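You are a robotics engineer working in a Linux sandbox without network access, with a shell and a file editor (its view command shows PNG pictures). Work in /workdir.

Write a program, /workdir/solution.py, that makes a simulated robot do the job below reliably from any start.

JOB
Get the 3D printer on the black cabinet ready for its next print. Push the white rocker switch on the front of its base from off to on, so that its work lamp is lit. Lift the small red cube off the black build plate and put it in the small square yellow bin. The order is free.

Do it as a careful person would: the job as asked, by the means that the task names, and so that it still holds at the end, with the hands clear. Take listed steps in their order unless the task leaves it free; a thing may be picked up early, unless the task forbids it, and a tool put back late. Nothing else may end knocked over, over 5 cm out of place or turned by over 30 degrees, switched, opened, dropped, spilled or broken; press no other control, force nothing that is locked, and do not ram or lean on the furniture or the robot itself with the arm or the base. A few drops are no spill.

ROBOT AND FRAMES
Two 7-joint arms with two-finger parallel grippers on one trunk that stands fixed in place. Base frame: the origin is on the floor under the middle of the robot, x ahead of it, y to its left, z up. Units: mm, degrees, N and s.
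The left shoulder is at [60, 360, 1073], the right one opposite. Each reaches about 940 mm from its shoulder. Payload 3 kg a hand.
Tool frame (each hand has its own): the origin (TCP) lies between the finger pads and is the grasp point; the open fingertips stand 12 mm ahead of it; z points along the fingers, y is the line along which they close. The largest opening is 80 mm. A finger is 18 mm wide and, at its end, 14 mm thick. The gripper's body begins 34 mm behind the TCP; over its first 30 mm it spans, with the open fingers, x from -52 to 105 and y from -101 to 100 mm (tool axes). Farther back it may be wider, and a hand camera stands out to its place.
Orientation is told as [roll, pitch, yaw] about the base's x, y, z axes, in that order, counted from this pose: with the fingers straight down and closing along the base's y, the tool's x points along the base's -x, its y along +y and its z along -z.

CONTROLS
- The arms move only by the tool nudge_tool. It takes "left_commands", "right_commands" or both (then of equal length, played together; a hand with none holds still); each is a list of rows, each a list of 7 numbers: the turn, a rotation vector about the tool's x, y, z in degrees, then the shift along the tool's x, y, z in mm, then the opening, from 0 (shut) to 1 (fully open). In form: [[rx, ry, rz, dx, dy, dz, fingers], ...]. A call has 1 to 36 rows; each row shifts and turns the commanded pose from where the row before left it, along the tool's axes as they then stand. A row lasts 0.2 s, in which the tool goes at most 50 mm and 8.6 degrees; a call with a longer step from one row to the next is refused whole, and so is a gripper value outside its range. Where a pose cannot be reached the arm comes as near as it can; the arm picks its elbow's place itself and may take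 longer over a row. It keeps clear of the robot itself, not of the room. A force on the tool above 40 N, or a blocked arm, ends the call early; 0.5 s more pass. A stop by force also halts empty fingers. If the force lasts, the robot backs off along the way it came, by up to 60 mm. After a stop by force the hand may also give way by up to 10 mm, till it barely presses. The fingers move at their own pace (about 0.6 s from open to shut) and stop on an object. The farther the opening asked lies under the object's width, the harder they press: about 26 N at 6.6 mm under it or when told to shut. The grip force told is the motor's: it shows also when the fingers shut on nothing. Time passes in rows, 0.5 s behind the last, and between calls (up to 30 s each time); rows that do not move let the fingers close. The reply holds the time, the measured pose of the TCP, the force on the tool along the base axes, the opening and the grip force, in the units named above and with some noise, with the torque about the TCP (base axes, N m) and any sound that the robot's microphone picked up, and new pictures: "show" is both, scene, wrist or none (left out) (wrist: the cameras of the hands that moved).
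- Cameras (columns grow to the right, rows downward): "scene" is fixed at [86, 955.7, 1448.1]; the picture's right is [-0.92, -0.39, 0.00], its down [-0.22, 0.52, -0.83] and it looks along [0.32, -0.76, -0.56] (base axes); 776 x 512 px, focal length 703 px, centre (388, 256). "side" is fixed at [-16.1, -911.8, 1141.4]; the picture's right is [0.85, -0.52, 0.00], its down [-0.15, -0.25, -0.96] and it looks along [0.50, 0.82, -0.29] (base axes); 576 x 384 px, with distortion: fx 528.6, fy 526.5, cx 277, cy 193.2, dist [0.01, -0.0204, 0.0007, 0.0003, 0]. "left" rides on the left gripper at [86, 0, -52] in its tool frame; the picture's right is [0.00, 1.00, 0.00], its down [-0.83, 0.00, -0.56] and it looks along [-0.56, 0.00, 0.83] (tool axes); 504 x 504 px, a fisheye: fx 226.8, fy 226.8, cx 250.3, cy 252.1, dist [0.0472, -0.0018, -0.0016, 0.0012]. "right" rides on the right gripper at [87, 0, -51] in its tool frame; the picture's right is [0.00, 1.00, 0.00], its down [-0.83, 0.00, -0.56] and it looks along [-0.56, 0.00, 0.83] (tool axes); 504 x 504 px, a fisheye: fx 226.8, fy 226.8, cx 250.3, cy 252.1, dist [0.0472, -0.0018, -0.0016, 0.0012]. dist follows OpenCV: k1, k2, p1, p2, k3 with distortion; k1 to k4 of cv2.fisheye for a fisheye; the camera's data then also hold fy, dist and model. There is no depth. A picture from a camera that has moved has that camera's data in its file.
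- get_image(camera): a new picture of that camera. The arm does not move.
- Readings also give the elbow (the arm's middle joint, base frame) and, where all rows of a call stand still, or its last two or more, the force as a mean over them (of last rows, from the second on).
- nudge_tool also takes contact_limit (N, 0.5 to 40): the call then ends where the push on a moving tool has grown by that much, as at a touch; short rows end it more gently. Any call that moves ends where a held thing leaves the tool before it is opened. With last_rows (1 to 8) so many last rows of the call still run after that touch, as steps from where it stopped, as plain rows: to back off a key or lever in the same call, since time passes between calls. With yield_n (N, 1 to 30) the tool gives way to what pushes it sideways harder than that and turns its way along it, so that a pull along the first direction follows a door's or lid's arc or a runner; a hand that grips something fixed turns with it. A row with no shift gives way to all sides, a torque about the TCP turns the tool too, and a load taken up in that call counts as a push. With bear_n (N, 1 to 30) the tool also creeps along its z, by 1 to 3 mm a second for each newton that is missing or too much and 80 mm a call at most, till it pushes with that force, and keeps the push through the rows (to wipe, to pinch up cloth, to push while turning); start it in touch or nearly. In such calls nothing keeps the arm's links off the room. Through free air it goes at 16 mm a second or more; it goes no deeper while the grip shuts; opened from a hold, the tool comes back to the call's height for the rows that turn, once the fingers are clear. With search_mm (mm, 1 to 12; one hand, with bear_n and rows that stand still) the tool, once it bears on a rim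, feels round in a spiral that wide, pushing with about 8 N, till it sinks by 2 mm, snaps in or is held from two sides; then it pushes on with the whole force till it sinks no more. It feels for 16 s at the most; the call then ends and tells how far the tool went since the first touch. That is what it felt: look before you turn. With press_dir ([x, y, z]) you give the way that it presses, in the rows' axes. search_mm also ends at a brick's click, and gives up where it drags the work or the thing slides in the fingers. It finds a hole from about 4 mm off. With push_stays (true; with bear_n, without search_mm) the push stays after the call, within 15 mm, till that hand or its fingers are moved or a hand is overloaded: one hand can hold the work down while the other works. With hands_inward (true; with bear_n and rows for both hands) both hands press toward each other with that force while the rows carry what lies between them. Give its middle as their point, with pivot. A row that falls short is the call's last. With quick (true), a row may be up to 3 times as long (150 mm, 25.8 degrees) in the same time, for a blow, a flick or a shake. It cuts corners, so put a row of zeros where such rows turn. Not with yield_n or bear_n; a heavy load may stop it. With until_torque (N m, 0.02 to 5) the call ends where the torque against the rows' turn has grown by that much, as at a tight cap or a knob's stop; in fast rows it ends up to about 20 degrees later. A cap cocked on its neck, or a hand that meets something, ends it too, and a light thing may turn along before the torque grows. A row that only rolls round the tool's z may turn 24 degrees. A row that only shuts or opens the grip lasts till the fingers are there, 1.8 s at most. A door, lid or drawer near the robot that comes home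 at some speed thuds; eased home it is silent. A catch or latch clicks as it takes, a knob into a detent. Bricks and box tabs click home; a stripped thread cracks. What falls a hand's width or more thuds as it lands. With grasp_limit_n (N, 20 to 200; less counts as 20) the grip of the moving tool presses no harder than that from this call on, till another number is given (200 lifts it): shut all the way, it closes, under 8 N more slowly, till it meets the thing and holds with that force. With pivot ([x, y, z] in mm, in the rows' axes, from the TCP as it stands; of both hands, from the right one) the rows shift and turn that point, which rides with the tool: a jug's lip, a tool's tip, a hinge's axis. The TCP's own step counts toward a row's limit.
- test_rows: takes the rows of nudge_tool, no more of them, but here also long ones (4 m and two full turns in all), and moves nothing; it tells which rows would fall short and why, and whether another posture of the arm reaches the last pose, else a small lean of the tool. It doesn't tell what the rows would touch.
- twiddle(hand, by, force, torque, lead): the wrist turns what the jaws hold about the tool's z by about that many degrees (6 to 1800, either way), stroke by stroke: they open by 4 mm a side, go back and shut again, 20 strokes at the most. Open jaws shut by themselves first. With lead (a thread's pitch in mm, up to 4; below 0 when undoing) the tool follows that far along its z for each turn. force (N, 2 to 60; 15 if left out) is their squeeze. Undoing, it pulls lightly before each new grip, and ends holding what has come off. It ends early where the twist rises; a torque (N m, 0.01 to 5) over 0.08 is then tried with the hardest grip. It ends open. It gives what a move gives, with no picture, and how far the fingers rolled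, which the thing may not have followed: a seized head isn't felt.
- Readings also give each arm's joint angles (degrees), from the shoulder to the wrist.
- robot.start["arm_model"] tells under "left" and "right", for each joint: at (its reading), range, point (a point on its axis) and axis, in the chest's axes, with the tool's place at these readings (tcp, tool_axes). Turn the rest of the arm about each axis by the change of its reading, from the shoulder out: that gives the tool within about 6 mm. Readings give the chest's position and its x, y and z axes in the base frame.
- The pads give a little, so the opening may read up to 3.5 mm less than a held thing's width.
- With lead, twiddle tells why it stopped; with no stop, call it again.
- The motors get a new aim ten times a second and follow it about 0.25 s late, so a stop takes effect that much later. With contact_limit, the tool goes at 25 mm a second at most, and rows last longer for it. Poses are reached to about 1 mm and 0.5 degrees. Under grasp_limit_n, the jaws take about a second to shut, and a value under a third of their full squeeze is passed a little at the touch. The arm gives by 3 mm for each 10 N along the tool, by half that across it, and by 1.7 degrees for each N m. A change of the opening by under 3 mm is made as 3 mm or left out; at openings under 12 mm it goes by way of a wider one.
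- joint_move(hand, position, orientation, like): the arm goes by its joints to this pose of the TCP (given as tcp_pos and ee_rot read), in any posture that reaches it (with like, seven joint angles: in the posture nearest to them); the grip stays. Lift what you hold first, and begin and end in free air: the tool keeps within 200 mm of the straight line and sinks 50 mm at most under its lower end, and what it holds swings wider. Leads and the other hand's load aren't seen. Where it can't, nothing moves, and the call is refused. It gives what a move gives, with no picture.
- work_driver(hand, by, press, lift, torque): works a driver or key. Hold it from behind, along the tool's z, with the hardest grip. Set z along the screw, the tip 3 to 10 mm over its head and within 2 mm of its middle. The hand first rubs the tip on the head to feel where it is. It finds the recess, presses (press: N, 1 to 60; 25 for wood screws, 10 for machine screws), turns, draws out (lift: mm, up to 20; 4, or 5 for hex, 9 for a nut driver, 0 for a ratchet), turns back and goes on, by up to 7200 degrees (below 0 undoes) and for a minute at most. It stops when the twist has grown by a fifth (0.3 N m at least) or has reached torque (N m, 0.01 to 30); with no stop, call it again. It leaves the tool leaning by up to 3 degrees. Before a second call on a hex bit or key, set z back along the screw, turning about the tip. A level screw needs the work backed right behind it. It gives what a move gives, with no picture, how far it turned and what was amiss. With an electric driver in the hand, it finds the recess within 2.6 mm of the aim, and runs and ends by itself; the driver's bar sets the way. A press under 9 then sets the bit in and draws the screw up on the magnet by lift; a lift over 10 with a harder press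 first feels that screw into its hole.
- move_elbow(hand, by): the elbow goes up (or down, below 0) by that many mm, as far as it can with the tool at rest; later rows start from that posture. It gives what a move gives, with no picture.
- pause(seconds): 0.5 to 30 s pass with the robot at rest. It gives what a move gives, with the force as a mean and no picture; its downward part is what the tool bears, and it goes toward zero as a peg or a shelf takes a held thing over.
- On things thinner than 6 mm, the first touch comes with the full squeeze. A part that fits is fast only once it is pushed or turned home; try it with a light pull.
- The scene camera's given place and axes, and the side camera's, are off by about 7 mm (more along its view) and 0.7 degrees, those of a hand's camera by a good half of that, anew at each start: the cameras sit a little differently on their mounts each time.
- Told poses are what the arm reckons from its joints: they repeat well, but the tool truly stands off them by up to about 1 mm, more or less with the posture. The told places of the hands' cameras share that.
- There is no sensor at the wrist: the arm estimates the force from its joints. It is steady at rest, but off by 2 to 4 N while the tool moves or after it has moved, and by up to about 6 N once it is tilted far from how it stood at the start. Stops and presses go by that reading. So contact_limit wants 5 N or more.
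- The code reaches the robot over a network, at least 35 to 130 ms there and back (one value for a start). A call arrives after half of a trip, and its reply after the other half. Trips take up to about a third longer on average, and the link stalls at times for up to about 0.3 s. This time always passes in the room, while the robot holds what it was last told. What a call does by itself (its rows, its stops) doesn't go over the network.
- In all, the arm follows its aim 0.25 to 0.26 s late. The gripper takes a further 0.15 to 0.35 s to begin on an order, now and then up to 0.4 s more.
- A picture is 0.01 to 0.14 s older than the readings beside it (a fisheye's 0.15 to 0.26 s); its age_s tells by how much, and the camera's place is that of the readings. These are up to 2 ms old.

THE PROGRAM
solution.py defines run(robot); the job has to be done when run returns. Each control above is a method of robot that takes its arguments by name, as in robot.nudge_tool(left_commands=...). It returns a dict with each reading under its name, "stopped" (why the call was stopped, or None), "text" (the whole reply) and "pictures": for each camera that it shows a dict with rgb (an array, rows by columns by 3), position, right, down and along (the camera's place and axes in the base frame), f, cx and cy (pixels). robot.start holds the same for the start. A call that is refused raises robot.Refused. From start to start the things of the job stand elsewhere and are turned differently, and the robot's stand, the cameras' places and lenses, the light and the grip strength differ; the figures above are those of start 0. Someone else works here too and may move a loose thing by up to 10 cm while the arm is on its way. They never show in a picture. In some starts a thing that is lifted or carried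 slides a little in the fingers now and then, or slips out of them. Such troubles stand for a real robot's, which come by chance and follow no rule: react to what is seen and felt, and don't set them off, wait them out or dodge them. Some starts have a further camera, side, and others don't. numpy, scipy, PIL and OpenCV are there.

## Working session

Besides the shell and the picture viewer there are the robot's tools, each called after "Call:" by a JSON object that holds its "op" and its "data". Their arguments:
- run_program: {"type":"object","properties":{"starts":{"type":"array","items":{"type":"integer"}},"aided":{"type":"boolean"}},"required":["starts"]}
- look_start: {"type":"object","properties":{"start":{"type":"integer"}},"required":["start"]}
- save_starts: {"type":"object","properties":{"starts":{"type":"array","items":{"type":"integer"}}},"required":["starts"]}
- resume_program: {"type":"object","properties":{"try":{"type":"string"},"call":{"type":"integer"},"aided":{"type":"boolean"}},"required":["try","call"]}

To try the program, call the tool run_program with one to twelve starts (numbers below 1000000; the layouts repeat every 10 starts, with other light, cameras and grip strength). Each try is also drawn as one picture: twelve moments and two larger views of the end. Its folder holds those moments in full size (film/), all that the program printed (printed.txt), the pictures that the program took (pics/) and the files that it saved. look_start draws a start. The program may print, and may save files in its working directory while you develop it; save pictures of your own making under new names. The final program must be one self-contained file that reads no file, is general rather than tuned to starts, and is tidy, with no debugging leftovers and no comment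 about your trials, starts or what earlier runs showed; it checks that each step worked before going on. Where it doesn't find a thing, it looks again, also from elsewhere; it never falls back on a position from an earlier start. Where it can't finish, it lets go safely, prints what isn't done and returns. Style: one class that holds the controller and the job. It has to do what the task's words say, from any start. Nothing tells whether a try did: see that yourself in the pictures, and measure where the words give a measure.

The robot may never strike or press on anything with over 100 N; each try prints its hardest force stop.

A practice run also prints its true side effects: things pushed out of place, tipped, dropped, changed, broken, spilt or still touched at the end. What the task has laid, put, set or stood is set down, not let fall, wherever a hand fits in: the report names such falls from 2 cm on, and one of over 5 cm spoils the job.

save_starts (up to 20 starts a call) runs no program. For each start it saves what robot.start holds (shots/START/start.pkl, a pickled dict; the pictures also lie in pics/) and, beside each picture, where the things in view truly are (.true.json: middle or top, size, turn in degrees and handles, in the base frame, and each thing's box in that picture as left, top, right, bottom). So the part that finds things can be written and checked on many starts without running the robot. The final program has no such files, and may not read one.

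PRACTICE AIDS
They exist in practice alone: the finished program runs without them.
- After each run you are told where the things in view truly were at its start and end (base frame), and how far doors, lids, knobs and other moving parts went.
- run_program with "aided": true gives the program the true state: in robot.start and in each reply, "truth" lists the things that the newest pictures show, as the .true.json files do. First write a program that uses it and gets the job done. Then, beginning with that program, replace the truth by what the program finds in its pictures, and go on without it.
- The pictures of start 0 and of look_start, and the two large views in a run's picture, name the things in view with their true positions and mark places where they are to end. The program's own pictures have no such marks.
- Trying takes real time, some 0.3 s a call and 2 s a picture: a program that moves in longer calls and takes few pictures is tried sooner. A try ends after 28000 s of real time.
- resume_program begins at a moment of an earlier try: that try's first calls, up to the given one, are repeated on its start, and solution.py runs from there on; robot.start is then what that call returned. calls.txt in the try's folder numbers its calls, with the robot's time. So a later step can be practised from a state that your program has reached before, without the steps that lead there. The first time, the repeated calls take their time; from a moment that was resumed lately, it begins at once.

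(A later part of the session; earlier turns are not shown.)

Call:
{"op": "run_program", "data": {"starts": [79,80,81,82,83,84,85], "aided": true}}

```text
start 79: the program ran to its end; ended at 155 s after 117 calls; force stops 0; side effects: none; picture: runs/036_start79/film.png
truly, at the start (base frame, mm): three-d printer light switch middle [575.0, -150.0, 651.0], turned to -12.0 degrees (shut -12.0, open 12.0); test cube middle [763.0, -20.0, 747.0], turned -90.0 degrees; printed bin middle [574.0, 256.0, 620.0], turned 94.0 degrees; filament feed tube middle [744.0, -302.0, 1018.0]; print head middle [716.0, -170.0, 831.0], slid to -0.0 (shut -14.0, open 280.0); filament dryer dry button middle [721.0, -397.0, 812.0], slid to -0.0 (shut 0.0, open 3.0); three-d printer print button middle [596.0, -236.0, 665.0], slid to -0.0 (shut 0.0, open 3.0); print head cable middle [727.0, 25.0, 905.0]; three-d printer file button middle [596.0, -274.0, 665.0], slid to -0.0 (shut 0.0, open 3.0); three-d printer heat button middle [578.0, -236.0, 649.0], slid to -0.0 (shut 0.0, open 3.0); three-d printer purge button middle [578.0, -274.0, 649.0], slid to -0.0 (shut 0.0, open 3.0); three-d printer belt knob middle [491.0, -16.0, 672.0], turned to 135.0 degrees (shut 0.0, open 270.0); three-d printer power switch middle [650.0, 186.0, 646.0], turned to 12.0 degrees (shut -12.0, open 12.0); masking tape roll middle [533.0, -350.0, 620.0], turned 60.0 degrees; tape scrap middle [476.0, -187.0, 600.0], turned -15.0 degrees; printer gantry middle [787.0, 58.0, 814.0], slid to -0.0 (shut -16.0, open 240.0)
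truly, at the end (base frame, mm): three-d printer light switch middle [577.0, -150.0, 651.0], turned to 12.0 degrees (shut -12.0, open 12.0); test cube middle [574.0, 255.0, 616.0], turned -130.0 degrees; printed bin middle [575.0, 256.0, 620.0], turned 94.0 degrees; soldering mat middle [455.0, -558.0, 763.0], turned -89.0 degrees; filament feed tube middle [744.0, -302.0, 1018.0]; magnetic hook middle [327.0, -430.0, 651.0], turned -90.0 degrees; filament dryer dry button middle [721.0, -397.0, 812.0], slid to -0.0 (shut 0.0, open 3.0); magnetic hook middle [363.0, -386.0, 621.0], turned 180.0 degrees; print head middle [716.0, -170.0, 831.0], slid to -0.0 (shut -14.0, open 280.0); three-d printer file button middle [596.0, -274.0, 665.0], slid to -0.0 (shut 0.0, open 3.0); three-d printer purge button middle [578.0, -274.0, 649.0], slid to -0.0 (shut 0.0, open 3.0); three-d printer print button middle [596.0, -236.0, 665.0], slid to -0.0 (shut 0.0, open 3.0); masking tape roll middle [533.0, -350.0, 620.0], turned 60.0 degrees; three-d printer heat button middle [578.0, -236.0, 649.0], slid to -0.0 (shut 0.0, open 3.0); magnetic hook middle [327.0, -418.0, 596.0], turned -90.0 degrees; tape scrap middle [476.0, -187.0, 600.0], turned -15.0 degrees
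truly, parts that move: three-d printer light switch turns from -12 (shut) to 12 (open) degrees: -12 at the start, -12 to 12 on the way, 12 at the end; print head slides from -14 (shut) to 280 (open) mm: -0 at the start, -0 to -0 on the way, -0 at the end; filament dryer dry button slides from 0 (shut) to 3 (open) mm: -0 at the start, -0 to -0 on the way, -0 at the end; three-d printer print button slides from 0 (shut) to 3 (open) mm: -0 at the start, -0 to -0 on the way, -0 at the end; three-d printer file button slides from 0 (shut) to 3 (open) mm: -0 at the start, -0 to -0 on the way, -0 at the end; three-d printer heat button slides from 0 (shut) to 3 (open) mm: -0 at the start, -0 to -0 on the way, -0 at the end; three-d printer purge button slides from 0 (shut) to 3 (open) mm: -0 at the start, -0 to -0 on the way, -0 at the end; three-d printer belt knob turns from 0 (shut) to 270 (open) degrees: 135 at the start, 135 to 135 on the way, 135 at the end
Done.

start 80: the program ran to its end; ended at 136 s after 105 calls; force stops 0; side effects: none; picture: runs/036_start80/film.png
truly, at the start (base frame, mm): three-d printer light switch middle [575.0, -150.0, 651.0], turned to -12.0 degrees (shut -12.0, open 12.0); test cube middle [763.0, -20.0, 747.0], turned -90.0 degrees; printed bin middle [523.0, 334.0, 620.0], turned 85.0 degrees; print head cable middle [727.0, 25.0, 905.0]; filament feed tube middle [744.0, -302.0, 1018.0]; print head middle [716.0, -170.0, 831.0], slid to -0.0 (shut -14.0, open 280.0); printer gantry middle [787.0, 58.0, 814.0], slid to -0.0 (shut -16.0, open 240.0); filament dryer dry button middle [721.0, -397.0, 812.0], slid to -0.0 (shut 0.0, open 3.0); three-d printer print button middle [596.0, -236.0, 665.0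], slid to -0.0 (shut 0.0, open 3.0); three-d printer file button middle [596.0, -274.0, 665.0], slid to -0.0 (shut 0.0, open 3.0); three-d printer heat button middle [578.0, -236.0, 649.0], slid to -0.0 (shut 0.0, open 3.0); three-d printer power switch middle [650.0, 186.0, 646.0], turned to 12.0 degrees (shut -12.0, open 12.0); three-d printer purge button middle [578.0, -274.0, 649.0], slid to -0.0 (shut 0.0, open 3.0); three-d printer belt knob middle [491.0, -16.0, 672.0], turned to 135.0 degrees (shut 0.0, open 270.0); tape scrap middle [476.0, -187.0, 600.0], turned -15.0 degrees; masking tape roll middle [533.0, -350.0, 620.0], turned 60.0 degrees
truly, at the end (base frame, mm): three-d printer light switch middle [577.0, -150.0, 651.0], turned to 12.0 degrees (shut -12.0, open 12.0); test cube middle [523.0, 336.0, 616.0], turned -139.0 degrees; printed bin middle [523.0, 334.0, 620.0], turned 86.0 degrees; soldering mat middle [455.0, -558.0, 763.0], turned -89.0 degrees; filament feed tube middle [744.0, -302.0, 1018.0]; magnetic hook middle [327.0, -430.0, 651.0], turned -90.0 degrees; filament dryer dry button middle [721.0, -397.0, 812.0], slid to -0.0 (shut 0.0, open 3.0); magnetic hook middle [363.0, -386.0, 621.0], turned 180.0 degrees; print head middle [716.0, -170.0, 831.0], slid to -0.0 (shut -14.0, open 280.0); three-d printer file button middle [596.0, -274.0, 665.0], slid to -0.0 (shut 0.0, open 3.0); three-d printer purge button middle [578.0, -274.0, 649.0], slid to -0.0 (shut 0.0, open 3.0); three-d printer print button middle [596.0, -236.0, 665.0], slid to -0.0 (shut 0.0, open 3.0); masking tape roll middle [533.0, -350.0, 620.0], turned 60.0 degrees; three-d printer heat button middle [578.0, -236.0, 649.0], slid to -0.0 (shut 0.0, open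 3.0); magnetic hook middle [327.0, -418.0, 596.0], turned -90.0 degrees; tape scrap middle [476.0, -187.0, 600.0], turned -15.0 degrees
truly, parts that move: three-d printer light switch turns from -12 (shut) to 12 (open) degrees: -12 at the start, -12 to 12 on the way, 12 at the end; print head slides from -14 (shut) to 280 (open) mm: -0 at the start, -0 to -0 on the way, -0 at the end; printer gantry slides from -16 (shut) to 240 (open) mm: -0 at the start, -0 to -0 on the way, -0 at the end; filament dryer dry button slides from 0 (shut) to 3 (open) mm: -0 at the start, -0 to -0 on the way, -0 at the end; three-d printer print button slides from 0 (shut) to 3 (open) mm: -0 at the start, -0 to -0 on the way, -0 at the end; three-d printer file button slides from 0 (shut) to 3 (open) mm: -0 at the start, -0 to -0 on the way, -0 at the end; three-d printer heat button slides from 0 (shut) to 3 (open) mm: -0 at the start, -0 to -0 on the way, -0 at the end; three-d printer power switch turns from -12 (shut) to 12 (open) degrees: 12 at the start, 12 to 12 on the way, 12 at the end
Done.

start 81: the program ran to its end; ended at 144 s after 105 calls; force stops 0; side effects: none; picture: runs/036_start81/film.png
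truly, at the start (base frame, mm): three-d printer light switch middle [575.0, -100.0, 651.0], turned to -12.0 degrees (shut -12.0, open 12.0); test cube middle [763.0, 30.0, 747.0], turned -90.0 degrees; printed bin middle [584.0, 305.0, 620.0], turned -18.0 degrees; filament feed tube middle [744.0, -252.0, 1018.0]; print head middle [716.0, -120.0, 831.0], slid to -0.0 (shut -14.0, open 280.0); filament dryer dry button middle [721.0, -347.0, 812.0], slid to -0.0 (shut 0.0, open 3.0); print head cable middle [727.0, 75.0, 905.0]; three-d printer file button middle [596.0, -224.0, 665.0], slid to -0.0 (shut 0.0, open 3.0); three-d printer print button middle [596.0, -186.0, 665.0], slid to -0.0 (shut 0.0, open 3.0); filament spool middle [885.0, -362.0, 879.0], turned -172.0 degrees; printer gantry middle [787.0, 108.0, 814.0], slid to -0.0 (shut -16.0, open 240.0); three-d printer purge button middle [578.0, -224.0, 649.0], slid to -0.0 (shut 0.0, open 3.0); three-d printer heat button middle [578.0, -186.0, 649.0], slid to -0.0 (shut 0.0, open 3.0); filament dryer heat dial middle [716.0, -507.0, 812.0], turned to 0.0 degrees (shut 0.0, open 120.0); purge bin middle [725.0, -212.0, 660.0], turned -90.0 degrees; filament spool middle [885.0, -442.0, 879.0], turned -172.0 degrees
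truly, at the end (base frame, mm): three-d printer light switch middle [577.0, -100.0, 651.0], turned to 12.0 degrees (shut -12.0, open 12.0); test cube middle [585.0, 304.0, 616.0], turned -149.0 degrees; printed bin middle [584.0, 305.0, 620.0], turned -18.0 degrees; soldering mat middle [455.0, -508.0, 763.0], turned -89.0 degrees; filament feed tube middle [744.0, -252.0, 1018.0]; magnetic hook middle [327.0, -380.0, 651.0], turned -90.0 degrees; filament dryer dry button middle [721.0, -347.0, 812.0], slid to -0.0 (shut 0.0, open 3.0); magnetic hook middle [363.0, -336.0, 621.0], turned -180.0 degrees; three-d printer file button middle [596.0, -224.0, 665.0], slid to -0.0 (shut 0.0, open 3.0); masking tape roll middle [533.0, -300.0, 620.0], turned 60.0 degrees; three-d printer purge button middle [578.0, -224.0, 649.0], slid to -0.0 (shut 0.0, open 3.0); filament dryer heat dial middle [716.0, -507.0, 812.0], turned to 0.0 degrees (shut 0.0, open 120.0); magnetic hook middle [327.0, -368.0, 596.0], turned -90.0 degrees; three-d printer print button middle [596.0, -186.0, 665.0], slid to -0.0 (shut 0.0, open 3.0); print head middle [716.0, -120.0, 831.0], slid to -0.0 (shut -14.0, open 280.0); three-d printer heat button middle [578.0, -186.0, 649.0], slid to -0.0 (shut 0.0, open 3.0)
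truly, parts that move: three-d printer light switch turns from -12 (shut) to 12 (open) degrees: -12 at the start, -12 to 12 on the way, 12 at the end; print head slides from -14 (shut) to 280 (open) mm: -0 at the start, -0 to -0 on the way, -0 at the end; filament dryer dry button slides from 0 (shut) to 3 (open) mm: -0 at the start, -0 to -0 on the way, -0 at the end; three-d printer file button slides from 0 (shut) to 3 (open) mm: -0 at the start, -0 to -0 on the way, -0 at the end; three-d printer print button slides from 0 (shut) to 3 (open) mm: -0 at the start, -0 to -0 on the way, -0 at the end; printer gantry slides from -16 (shut) to 240 (open) mm: -0 at the start, -0 to -0 on the way, -0 at the end; three-d printer purge button slides from 0 (shut) to 3 (open) mm: -0 at the start, -0 to -0 on the way, -0 at the end; three-d printer heat button slides from 0 (shut) to 3 (open) mm: -0 at the start, -0 to -0 on the way, -0 at the end
Done.

start 82: the program ran to its end; ended at 138 s after 105 calls; force stops 0; side effects: none; picture: runs/036_start82/film.png
truly, at the start (base frame, mm): three-d printer light switch middle [575.0, -100.0, 651.0], turned to -12.0 degrees (shut -12.0, open 12.0); test cube middle [763.0, 30.0, 747.0], turned -90.0 degrees; printed bin middle [578.0, 340.0, 620.0], turned -114.0 degrees; filament feed tube middle [744.0, -252.0, 1018.0]; print head middle [716.0, -120.0, 831.0], slid to -0.0 (shut -14.0, open 280.0); print head cable middle [727.0, 75.0, 905.0]; filament dryer dry button middle [721.0, -347.0, 812.0], slid to -0.0 (shut 0.0, open 3.0); three-d printer print button middle [596.0, -186.0, 665.0], slid to -0.0 (shut 0.0, open 3.0); printer gantry middle [787.0, 108.0, 814.0], slid to -0.0 (shut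 -16.0, open 240.0); three-d printer file button middle [596.0, -224.0, 665.0], slid to -0.0 (shut 0.0, open 3.0); three-d printer heat button middle [578.0, -186.0, 649.0], slid to -0.0 (shut 0.0, open 3.0); three-d printer purge button middle [578.0, -224.0, 649.0], slid to -0.0 (shut 0.0, open 3.0); three-d printer power switch middle [650.0, 236.0, 646.0], turned to 12.0 degrees (shut -12.0, open 12.0); three-d printer belt knob middle [491.0, 34.0, 672.0], turned to 135.0 degrees (shut 0.0, open 270.0); tape scrap middle [476.0, -137.0, 600.0], turned -15.0 degrees; masking tape roll middle [533.0, -300.0, 620.0], turned 60.0 degrees
truly, at the end (base frame, mm): three-d printer light switch middle [577.0, -100.0, 651.0], turned to 12.0 degrees (shut -12.0, open 12.0); test cube middle [579.0, 342.0, 616.0], turned -160.0 degrees; printed bin middle [579.0, 340.0, 620.0], turned -114.0 degrees; soldering mat middle [455.0, -508.0, 763.0], turned -89.0 degrees; filament feed tube middle [744.0, -252.0, 1018.0]; magnetic hook middle [327.0, -380.0, 651.0], turned -90.0 degrees; filament dryer dry button middle [721.0, -347.0, 812.0], slid to -0.0 (shut 0.0, open 3.0); magnetic hook middle [363.0, -336.0, 621.0], turned 180.0 degrees; three-d printer file button middle [596.0, -224.0, 665.0], slid to -0.0 (shut 0.0, open 3.0); masking tape roll middle [533.0, -300.0, 620.0], turned 60.0 degrees; three-d printer purge button middle [578.0, -224.0, 649.0], slid to -0.0 (shut 0.0, open 3.0); filament dryer heat dial middle [716.0, -507.0, 812.0], turned to 0.0 degrees (shut 0.0, open 120.0); magnetic hook middle [327.0, -368.0, 596.0], turned -90.0 degrees; three-d printer print button middle [596.0, -186.0, 665.0], slid to -0.0 (shut 0.0, open 3.0); print head middle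 [716.0, -120.0, 831.0], slid to -0.0 (shut -14.0, open 280.0); three-d printer heat button middle [578.0, -186.0, 649.0], slid to -0.0 (shut 0.0, open 3.0)
truly, parts that move: three-d printer light switch turns from -12 (shut) to 12 (open) degrees: -12 at the start, -12 to 12 on the way, 12 at the end; print head slides from -14 (shut) to 280 (open) mm: -0 at the start, -0 to -0 on the way, -0 at the end; filament dryer dry button slides from 0 (shut) to 3 (open) mm: -0 at the start, -0 to -0 on the way, -0 at the end; three-d printer print button slides from 0 (shut) to 3 (open) mm: -0 at the start, -0 to -0 on the way, -0 at the end; printer gantry slides from -16 (shut) to 240 (open) mm: -0 at the start, -0 to -0 on the way, -0 at the end; three-d printer file button slides from 0 (shut) to 3 (open) mm: -0 at the start, -0 to -0 on the way, -0 at the end; three-d printer heat button slides from 0 (shut) to 3 (open) mm: -0 at the start, -0 to -0 on the way, -0 at the end; three-d printer purge button slides from 0 (shut) to 3 (open) mm: -0 at the start, -0 to -0 on the way, -0 at the end
Done.

start 83: the program ran to its end; ended at 139 s after 105 calls; force stops 0; side effects: none; picture: runs/036_start83/film.png
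truly, at the start (base frame, mm): three-d printer light switch middle [575.0, -200.0, 651.0], turned to -12.0 degrees (shut -12.0, open 12.0); test cube middle [763.0, -70.0, 747.0], turned -90.0 degrees; printed bin middle [520.0, 284.0, 620.0], turned -6.0 degrees; filament feed tube middle [744.0, -352.0, 1018.0]; print head middle [716.0, -220.0, 831.0], slid to -0.0 (shut -14.0, open 280.0); print head cable middle [727.0, -25.0, 905.0]; printer gantry middle [787.0, 8.0, 814.0], slid to -0.0 (shut -16.0, open 240.0); filament dryer dry button middle [721.0, -447.0, 812.0], slid to -0.0 (shut 0.0, open 3.0); three-d printer print button middle [596.0, -286.0, 665.0], slid to -0.0 (shut 0.0, open 3.0); three-d printer file button middle [596.0, -324.0, 665.0], slid to -0.0 (shut 0.0, open 3.0); three-d printer power switch middle [650.0, 136.0, 646.0], turned to 12.0 degrees (shut -12.0, open 12.0); three-d printer heat button middle [578.0, -286.0, 649.0], slid to -0.0 (shut 0.0, open 3.0); black camera lead middle [734.0, 219.0, 642.0]; three-d printer purge button middle [578.0, -324.0, 649.0], slid to -0.0 (shut 0.0, open 3.0); orange camera lead middle [733.0, 217.0, 634.0]; filament spool middle [885.0, -462.0, 879.0], turned -172.0 degrees
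truly, at the end (base frame, mm): three-d printer light switch middle [577.0, -200.0, 651.0], turned to 12.0 degrees (shut -12.0, open 12.0); test cube middle [521.0, 284.0, 616.0], turned -140.0 degrees; printed bin middle [520.0, 284.0, 620.0], turned -6.0 degrees; filament feed tube middle [744.0, -352.0, 1018.0]; soldering mat middle [455.0, -608.0, 763.0], turned -89.0 degrees; print head middle [716.0, -220.0, 831.0], slid to -0.0 (shut -14.0, open 280.0); three-d printer file button middle [596.0, -324.0, 665.0], slid to -0.0 (shut 0.0, open 3.0); filament dryer dry button middle [721.0, -447.0, 812.0], slid to -0.0 (shut 0.0, open 3.0); three-d printer print button middle [596.0, -286.0, 665.0], slid to -0.0 (shut 0.0, open 3.0); three-d printer purge button middle [578.0, -324.0, 649.0], slid to -0.0 (shut 0.0, open 3.0); three-d printer heat button middle [578.0, -286.0, 649.0], slid to -0.0 (shut 0.0, open 3.0); masking tape roll middle [533.0, -400.0, 620.0], turned 60.0 degrees; tape scrap middle [476.0, -237.0, 600.0], turned -15.0 degrees; three-d printer belt knob middle [491.0, -66.0, 672.0], turned to 135.0 degrees (shut 0.0, open 270.0)
truly, parts that move: three-d printer light switch turns from -12 (shut) to 12 (open) degrees: -12 at the start, -12 to 12 on the way, 12 at the end; print head slides from -14 (shut) to 280 (open) mm: -0 at the start, -0 to -0 on the way, -0 at the end; printer gantry slides from -16 (shut) to 240 (open) mm: -0 at the start, -0 to -0 on the way, -0 at the end; filament dryer dry button slides from 0 (shut) to 3 (open) mm: -0 at the start, -0 to -0 on the way, -0 at the end; three-d printer print button slides from 0 (shut) to 3 (open) mm: -0 at the start, -0 to -0 on the way, -0 at the end; three-d printer file button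 slides from 0 (shut) to 3 (open) mm: -0 at the start, -0 to -0 on the way, -0 at the end; three-d printer power switch turns from -12 (shut) to 12 (open) degrees: 12 at the start, 12 to 12 on the way, 12 at the end; three-d printer heat button slides from 0 (shut) to 3 (open) mm: -0 at the start, -0 to -0 on the way, -0 at the end
Done.

start 84: the program ran to its end; ended at 140 s after 102 calls; force stops 0; side effects: none; picture: runs/036_start84/film.png
truly, at the start (base frame, mm): three-d printer light switch middle [575.0, -200.0, 651.0], turned to -12.0 degrees (shut -12.0, open 12.0); test cube middle [763.0, -70.0, 747.0], turned -90.0 degrees; printed bin middle [606.0, 263.0, 620.0], turned -10.0 degrees; filament feed tube middle [744.0, -352.0, 1018.0]; print head middle [716.0, -220.0, 831.0], slid to -0.0 (shut -14.0, open 280.0); filament dryer dry button middle [721.0, -447.0, 812.0], slid to -0.0 (shut 0.0, open 3.0); print head cable middle [727.0, -25.0, 905.0]; three-d printer print button middle [596.0, -286.0, 665.0], slid to -0.0 (shut 0.0, open 3.0); three-d printer file button middle [596.0, -324.0, 665.0], slid to -0.0 (shut 0.0, open 3.0); three-d printer heat button middle [578.0, -286.0, 649.0], slid to -0.0 (shut 0.0, open 3.0); three-d printer purge button middle [578.0, -324.0, 649.0], slid to -0.0 (shut 0.0, open 3.0); filament spool middle [885.0, -462.0, 879.0], turned -172.0 degrees; purge bin middle [725.0, -312.0, 660.0], turned -90.0 degrees; filament supply tube middle [896.0, -344.0, 753.0]; printer gantry middle [787.0, 8.0, 814.0], slid to -0.0 (shut -16.0, open 240.0); three-d printer power switch middle [650.0, 136.0, 646.0], turned to 12.0 degrees (shut -12.0, open 12.0)
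truly, at the end (base frame, mm): three-d printer light switch middle [577.0, -200.0, 651.0], turned to 12.0 degrees (shut -12.0, open 12.0); test cube middle [608.0, 266.0, 616.0], turned -141.0 degrees; printed bin middle [607.0, 263.0, 620.0], turned -10.0 degrees; filament feed tube middle [744.0, -352.0, 1018.0]; soldering mat middle [455.0, -608.0, 763.0], turned -89.0 degrees; print head middle [716.0, -220.0, 831.0], slid to -0.0 (shut -14.0, open 280.0); magnetic hook middle [327.0, -480.0, 651.0], turned -90.0 degrees; three-d printer file button middle [596.0, -324.0, 665.0], slid to -0.0 (shut 0.0, open 3.0); filament dryer dry button middle [721.0, -447.0, 812.0], slid to -0.0 (shut 0.0, open 3.0); three-d printer print button middle [596.0, -286.0, 665.0], slid to -0.0 (shut 0.0, open 3.0); three-d printer purge button middle [578.0, -324.0, 649.0], slid to -0.0 (shut 0.0, open 3.0); three-d printer heat button middle [578.0, -286.0, 649.0], slid to -0.0 (shut 0.0, open 3.0); magnetic hook middle [363.0, -436.0, 621.0], turned 180.0 degrees; masking tape roll middle [533.0, -400.0, 620.0], turned 60.0 degrees; tape scrap middle [476.0, -237.0, 600.0], turned -15.0 degrees; magnetic hook middle [327.0, -468.0, 596.0], turned -90.0 degrees
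truly, parts that move: three-d printer light switch turns from -12 (shut) to 12 (open) degrees: -12 at the start, -12 to 12 on the way, 12 at the end; print head slides from -14 (shut) to 280 (open) mm: -0 at the start, -0 to -0 on the way, -0 at the end; filament dryer dry button slides from 0 (shut) to 3 (open) mm: -0 at the start, -0 to -0 on the way, -0 at the end; three-d printer print button slides from 0 (shut) to 3 (open) mm: -0 at the start, -0 to -0 on the way, -0 at the end; three-d printer file button slides from 0 (shut) to 3 (open) mm: -0 at the start, -0 to -0 on the way, -0 at the end; three-d printer heat button slides from 0 (shut) to 3 (open) mm: -0 at the start, -0 to -0 on the way, -0 at the end; three-d printer purge button slides from 0 (shut) to 3 (open) mm: -0 at the start, -0 to -0 on the way, -0 at the end; printer gantry slides from -16 (shut) to 240 (open) mm: -0 at the start, -0 to -0 on the way, -0 at the end
Done.

start 85: the program ran to its end; ended at 135 s after 102 calls; force stops 0; side effects: none; picture: runs/036_start85/film.png
truly, at the start (base frame, mm): three-d printer light switch middle [575.0, -150.0, 651.0], turned to -12.0 degrees (shut -12.0, open 12.0); test cube middle [763.0, -20.0, 747.0], turned -90.0 degrees; printed bin middle [622.0, 322.0, 620.0], turned 95.0 degrees; filament feed tube middle [744.0, -302.0, 1018.0]; print head cable middle [727.0, 25.0, 905.0]; print head middle [716.0, -170.0, 831.0], slid to -0.0 (shut -14.0, open 280.0); printer gantry middle [787.0, 58.0, 814.0], slid to -0.0 (shut -16.0, open 240.0); three-d printer power switch middle [650.0, 186.0, 646.0], turned to 12.0 degrees (shut -12.0, open 12.0); black camera lead middle [734.0, 269.0, 642.0]; filament dryer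 dry button middle [721.0, -397.0, 812.0], slid to -0.0 (shut 0.0, open 3.0); orange camera lead middle [733.0, 267.0, 634.0]; three-d printer print button middle [596.0, -236.0, 665.0], slid to -0.0 (shut 0.0, open 3.0); three-d printer file button middle [596.0, -274.0, 665.0], slid to -0.0 (shut 0.0, open 3.0); three-d printer heat button middle [578.0, -236.0, 649.0], slid to -0.0 (shut 0.0, open 3.0); tied coil of cable middle [729.0, 272.0, 607.0], turned -86.0 degrees; three-d printer purge button middle [578.0, -274.0, 649.0], slid to -0.0 (shut 0.0, open 3.0)
truly, at the end (base frame, mm): three-d printer light switch middle [577.0, -150.0, 651.0], turned to 11.9 degrees (shut -12.0, open 12.0); test cube middle [625.0, 324.0, 616.0], turned -131.0 degrees; printed bin middle [622.0, 322.0, 620.0], turned 95.0 degrees; soldering mat middle [455.0, -558.0, 763.0], turned -89.0 degrees; filament feed tube middle [744.0, -302.0, 1018.0]; magnetic hook middle [327.0, -430.0, 651.0], turned -90.0 degrees; filament dryer dry button middle [721.0, -397.0, 812.0], slid to -0.0 (shut 0.0, open 3.0); magnetic hook middle [363.0, -386.0, 621.0], turned -180.0 degrees; print head middle [716.0, -170.0, 831.0], slid to -0.0 (shut -14.0, open 280.0); three-d printer file button middle [596.0, -274.0, 665.0], slid to -0.0 (shut 0.0, open 3.0); three-d printer purge button middle [578.0, -274.0, 649.0], slid to -0.0 (shut 0.0, open 3.0); three-d printer print button middle [596.0, -236.0, 665.0], slid to -0.0 (shut 0.0, open 3.0); masking tape roll middle [533.0, -350.0, 620.0], turned 60.0 degrees; three-d printer heat button middle [578.0, -236.0, 649.0], slid to -0.0 (shut 0.0, open 3.0); magnetic hook middle [327.0, -418.0, 596.0], turned -90.0 degrees; tape scrap middle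 [476.0, -187.0, 600.0], turned -15.0 degrees
truly, parts that move: three-d printer light switch turns from -12 (shut) to 12 (open) degrees: -12 at the start, -12 to 11.9 on the way, 11.9 at the end; print head slides from -14 (shut) to 280 (open) mm: -0 at the start, -0 to -0 on the way, -0 at the end; printer gantry slides from -16 (shut) to 240 (open) mm: -0 at the start, -0 to -0 on the way, -0 at the end; three-d printer power switch turns from -12 (shut) to 12 (open) degrees: 12 at the start, 12 to 12 on the way, 12 at the end; filament dryer dry button slides from 0 (shut) to 3 (open) mm: -0 at the start, -0 to -0 on the way, -0 at the end; three-d printer print button slides from 0 (shut) to 3 (open) mm: -0 at the start, -0 to -0 on the way, -0 at the end; three-d printer file button slides from 0 (shut) to 3 (open) mm: -0 at the start, -0 to -0 on the way, -0 at the end; three-d printer heat button slides from 0 (shut) to 3 (open) mm: -0 at the start, -0 to -0 on the way, -0 at the end
Done.
```

```bash
cd /workdir && cp job.py job_036.py; python sm.py 036 | sed 's/press.*yaw//' ; for r in runs/036_*; do echo $r $(grep "TRUTH print bed" $r/log.txt | tail -1 | sed 's/.*None,//') $(grep "TRUTH build plate" $r/log.txt | tail -1| sed 's/.*plate//') $(grep measure_bed $r/log.txt | tail -1 | sed 's/.*None//'); done
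```

```text
036_start79  0.27 | cube[763.9, -20.9, 747.6] | bed 73.8 | cube[691.5, -21.4, 747.6] | grasp R20/-1 False | firm=True | lower R10/-40 dz=1 gap 24.4 | cube[576.4, 252.7, 612.2] | stop True [116.1, 84.7, 130.5] | home -> True bed 0.0
036_start80  0.16 | cube[764.6, -19.7, 746.3] | bed 72.7 | cube[691.8, -20.3, 746.3] | grasp R20/0 False | firm=True | lower R10/-50 dz=1 gap 25.0 | cube[527.0, 332.0, 610.9] | stop True [117.0, 85.6, 131.0] | home -> True bed 0.0
036_start81  0.53 | cube[764.3, 31.1, 747.1] | bed 72.1 | cube[690.5, 30.1, 747.1] | grasp R20/-2 False | firm=True | lower R10/-60 dz=2 gap 24.6 | cube[588.4, 299.7, 611.7] | stop True [118.9, 85.3, 129.5] | home -> True bed 0.0
036_start82  0.33 | cube[765.1, 30.5, 747.6] | bed 71.4 | cube[694.0, 30.3, 747.6] | grasp R20/1 False | firm=True | lower R10/-70 dz=1 gap 24.2 | cube[579.5, 338.2, 612.3] | stop True [116.1, 84.8, 130.2] | home -> True bed 0.0
036_start83  0.36 | cube[764.4, -71.6, 746.6] | bed 72.3 | cube[691.8, -72.5, 746.6] | grasp R20/0 False | firm=True | lower R10/-50 dz=1 gap 24.6 | cube[523.5, 278.5, 611.2] | stop True [117.2, 85.1, 130.9] | home -> True bed 0.0
036_start84  0.32 | cube[763.7, -69.8, 747.3] | bed 72.1 | cube[691.7, -70.6, 747.3] | grasp R20/0 False | firm=True | lower R10/-50 dz=3 gap 24.4 | cube[610.9, 261.8, 612.0] | stop True [117.7, 85.0, 130.4] | home -> True bed 0.0
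036_start85  -0.38 | cube[763.4, -19.9, 747.3] | bed 72.3 | cube[692.1, -20.7, 747.3] | grasp R20/-2 False | firm=True | lower R10/-40 dz=1 gap 24.4 | cube[627.8, 320.4, 611.9] | stop True [113.9, 85.3, 130.8] | home -> True bed 0.0
runs/036_start79 -0.0) ([843.0, -20.0, 733.0], -90.0, None) bed 3.8
runs/036_start80 -0.0) ([844.0, -20.0, 733.0], -90.0, None) bed 2.4
runs/036_start81 -0.0) ([843.0, 30.0, 733.0], -90.0, None) bed 0.8
runs/036_start82 -0.0) ([843.0, 30.0, 733.0], -90.0, None) bed 3.7
runs/036_start83 -0.0) ([843.0, -70.0, 733.0], -90.0, None) bed -0.0
runs/036_start84 -0.0) ([843.0, -71.0, 733.0], -90.0, None) bed 0.3
runs/036_start85 -0.0) ([843.0, -20.0, 733.0], -90.0, None) bed 3.6
```

```bash
cd /workdir && cp job.py solution.py && python -m pyflakes solution.py 2>&1 | head; awk 'length>112{print FILENAME": "FNR": "length}' solution.py; python - <<'E'
import re
s=open('/workdir/solution.py').read()
for n in set(re.findall(r'^([A-Z_]+)(?:, [A-Z_]+)* =',s,re.M))|set(re.findall(r'def (\w+)',s)):
    if len(re.findall(r'\b'+n+r'\b',s))<2: print('unused',n)
print([w for w in ('open(','truth','LOG','pickle','debug','TODO') if w in s], len(s.split('\n')))
E
```

```text
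python3.13: No module named pyflakes
unused __init__
[] 820
```

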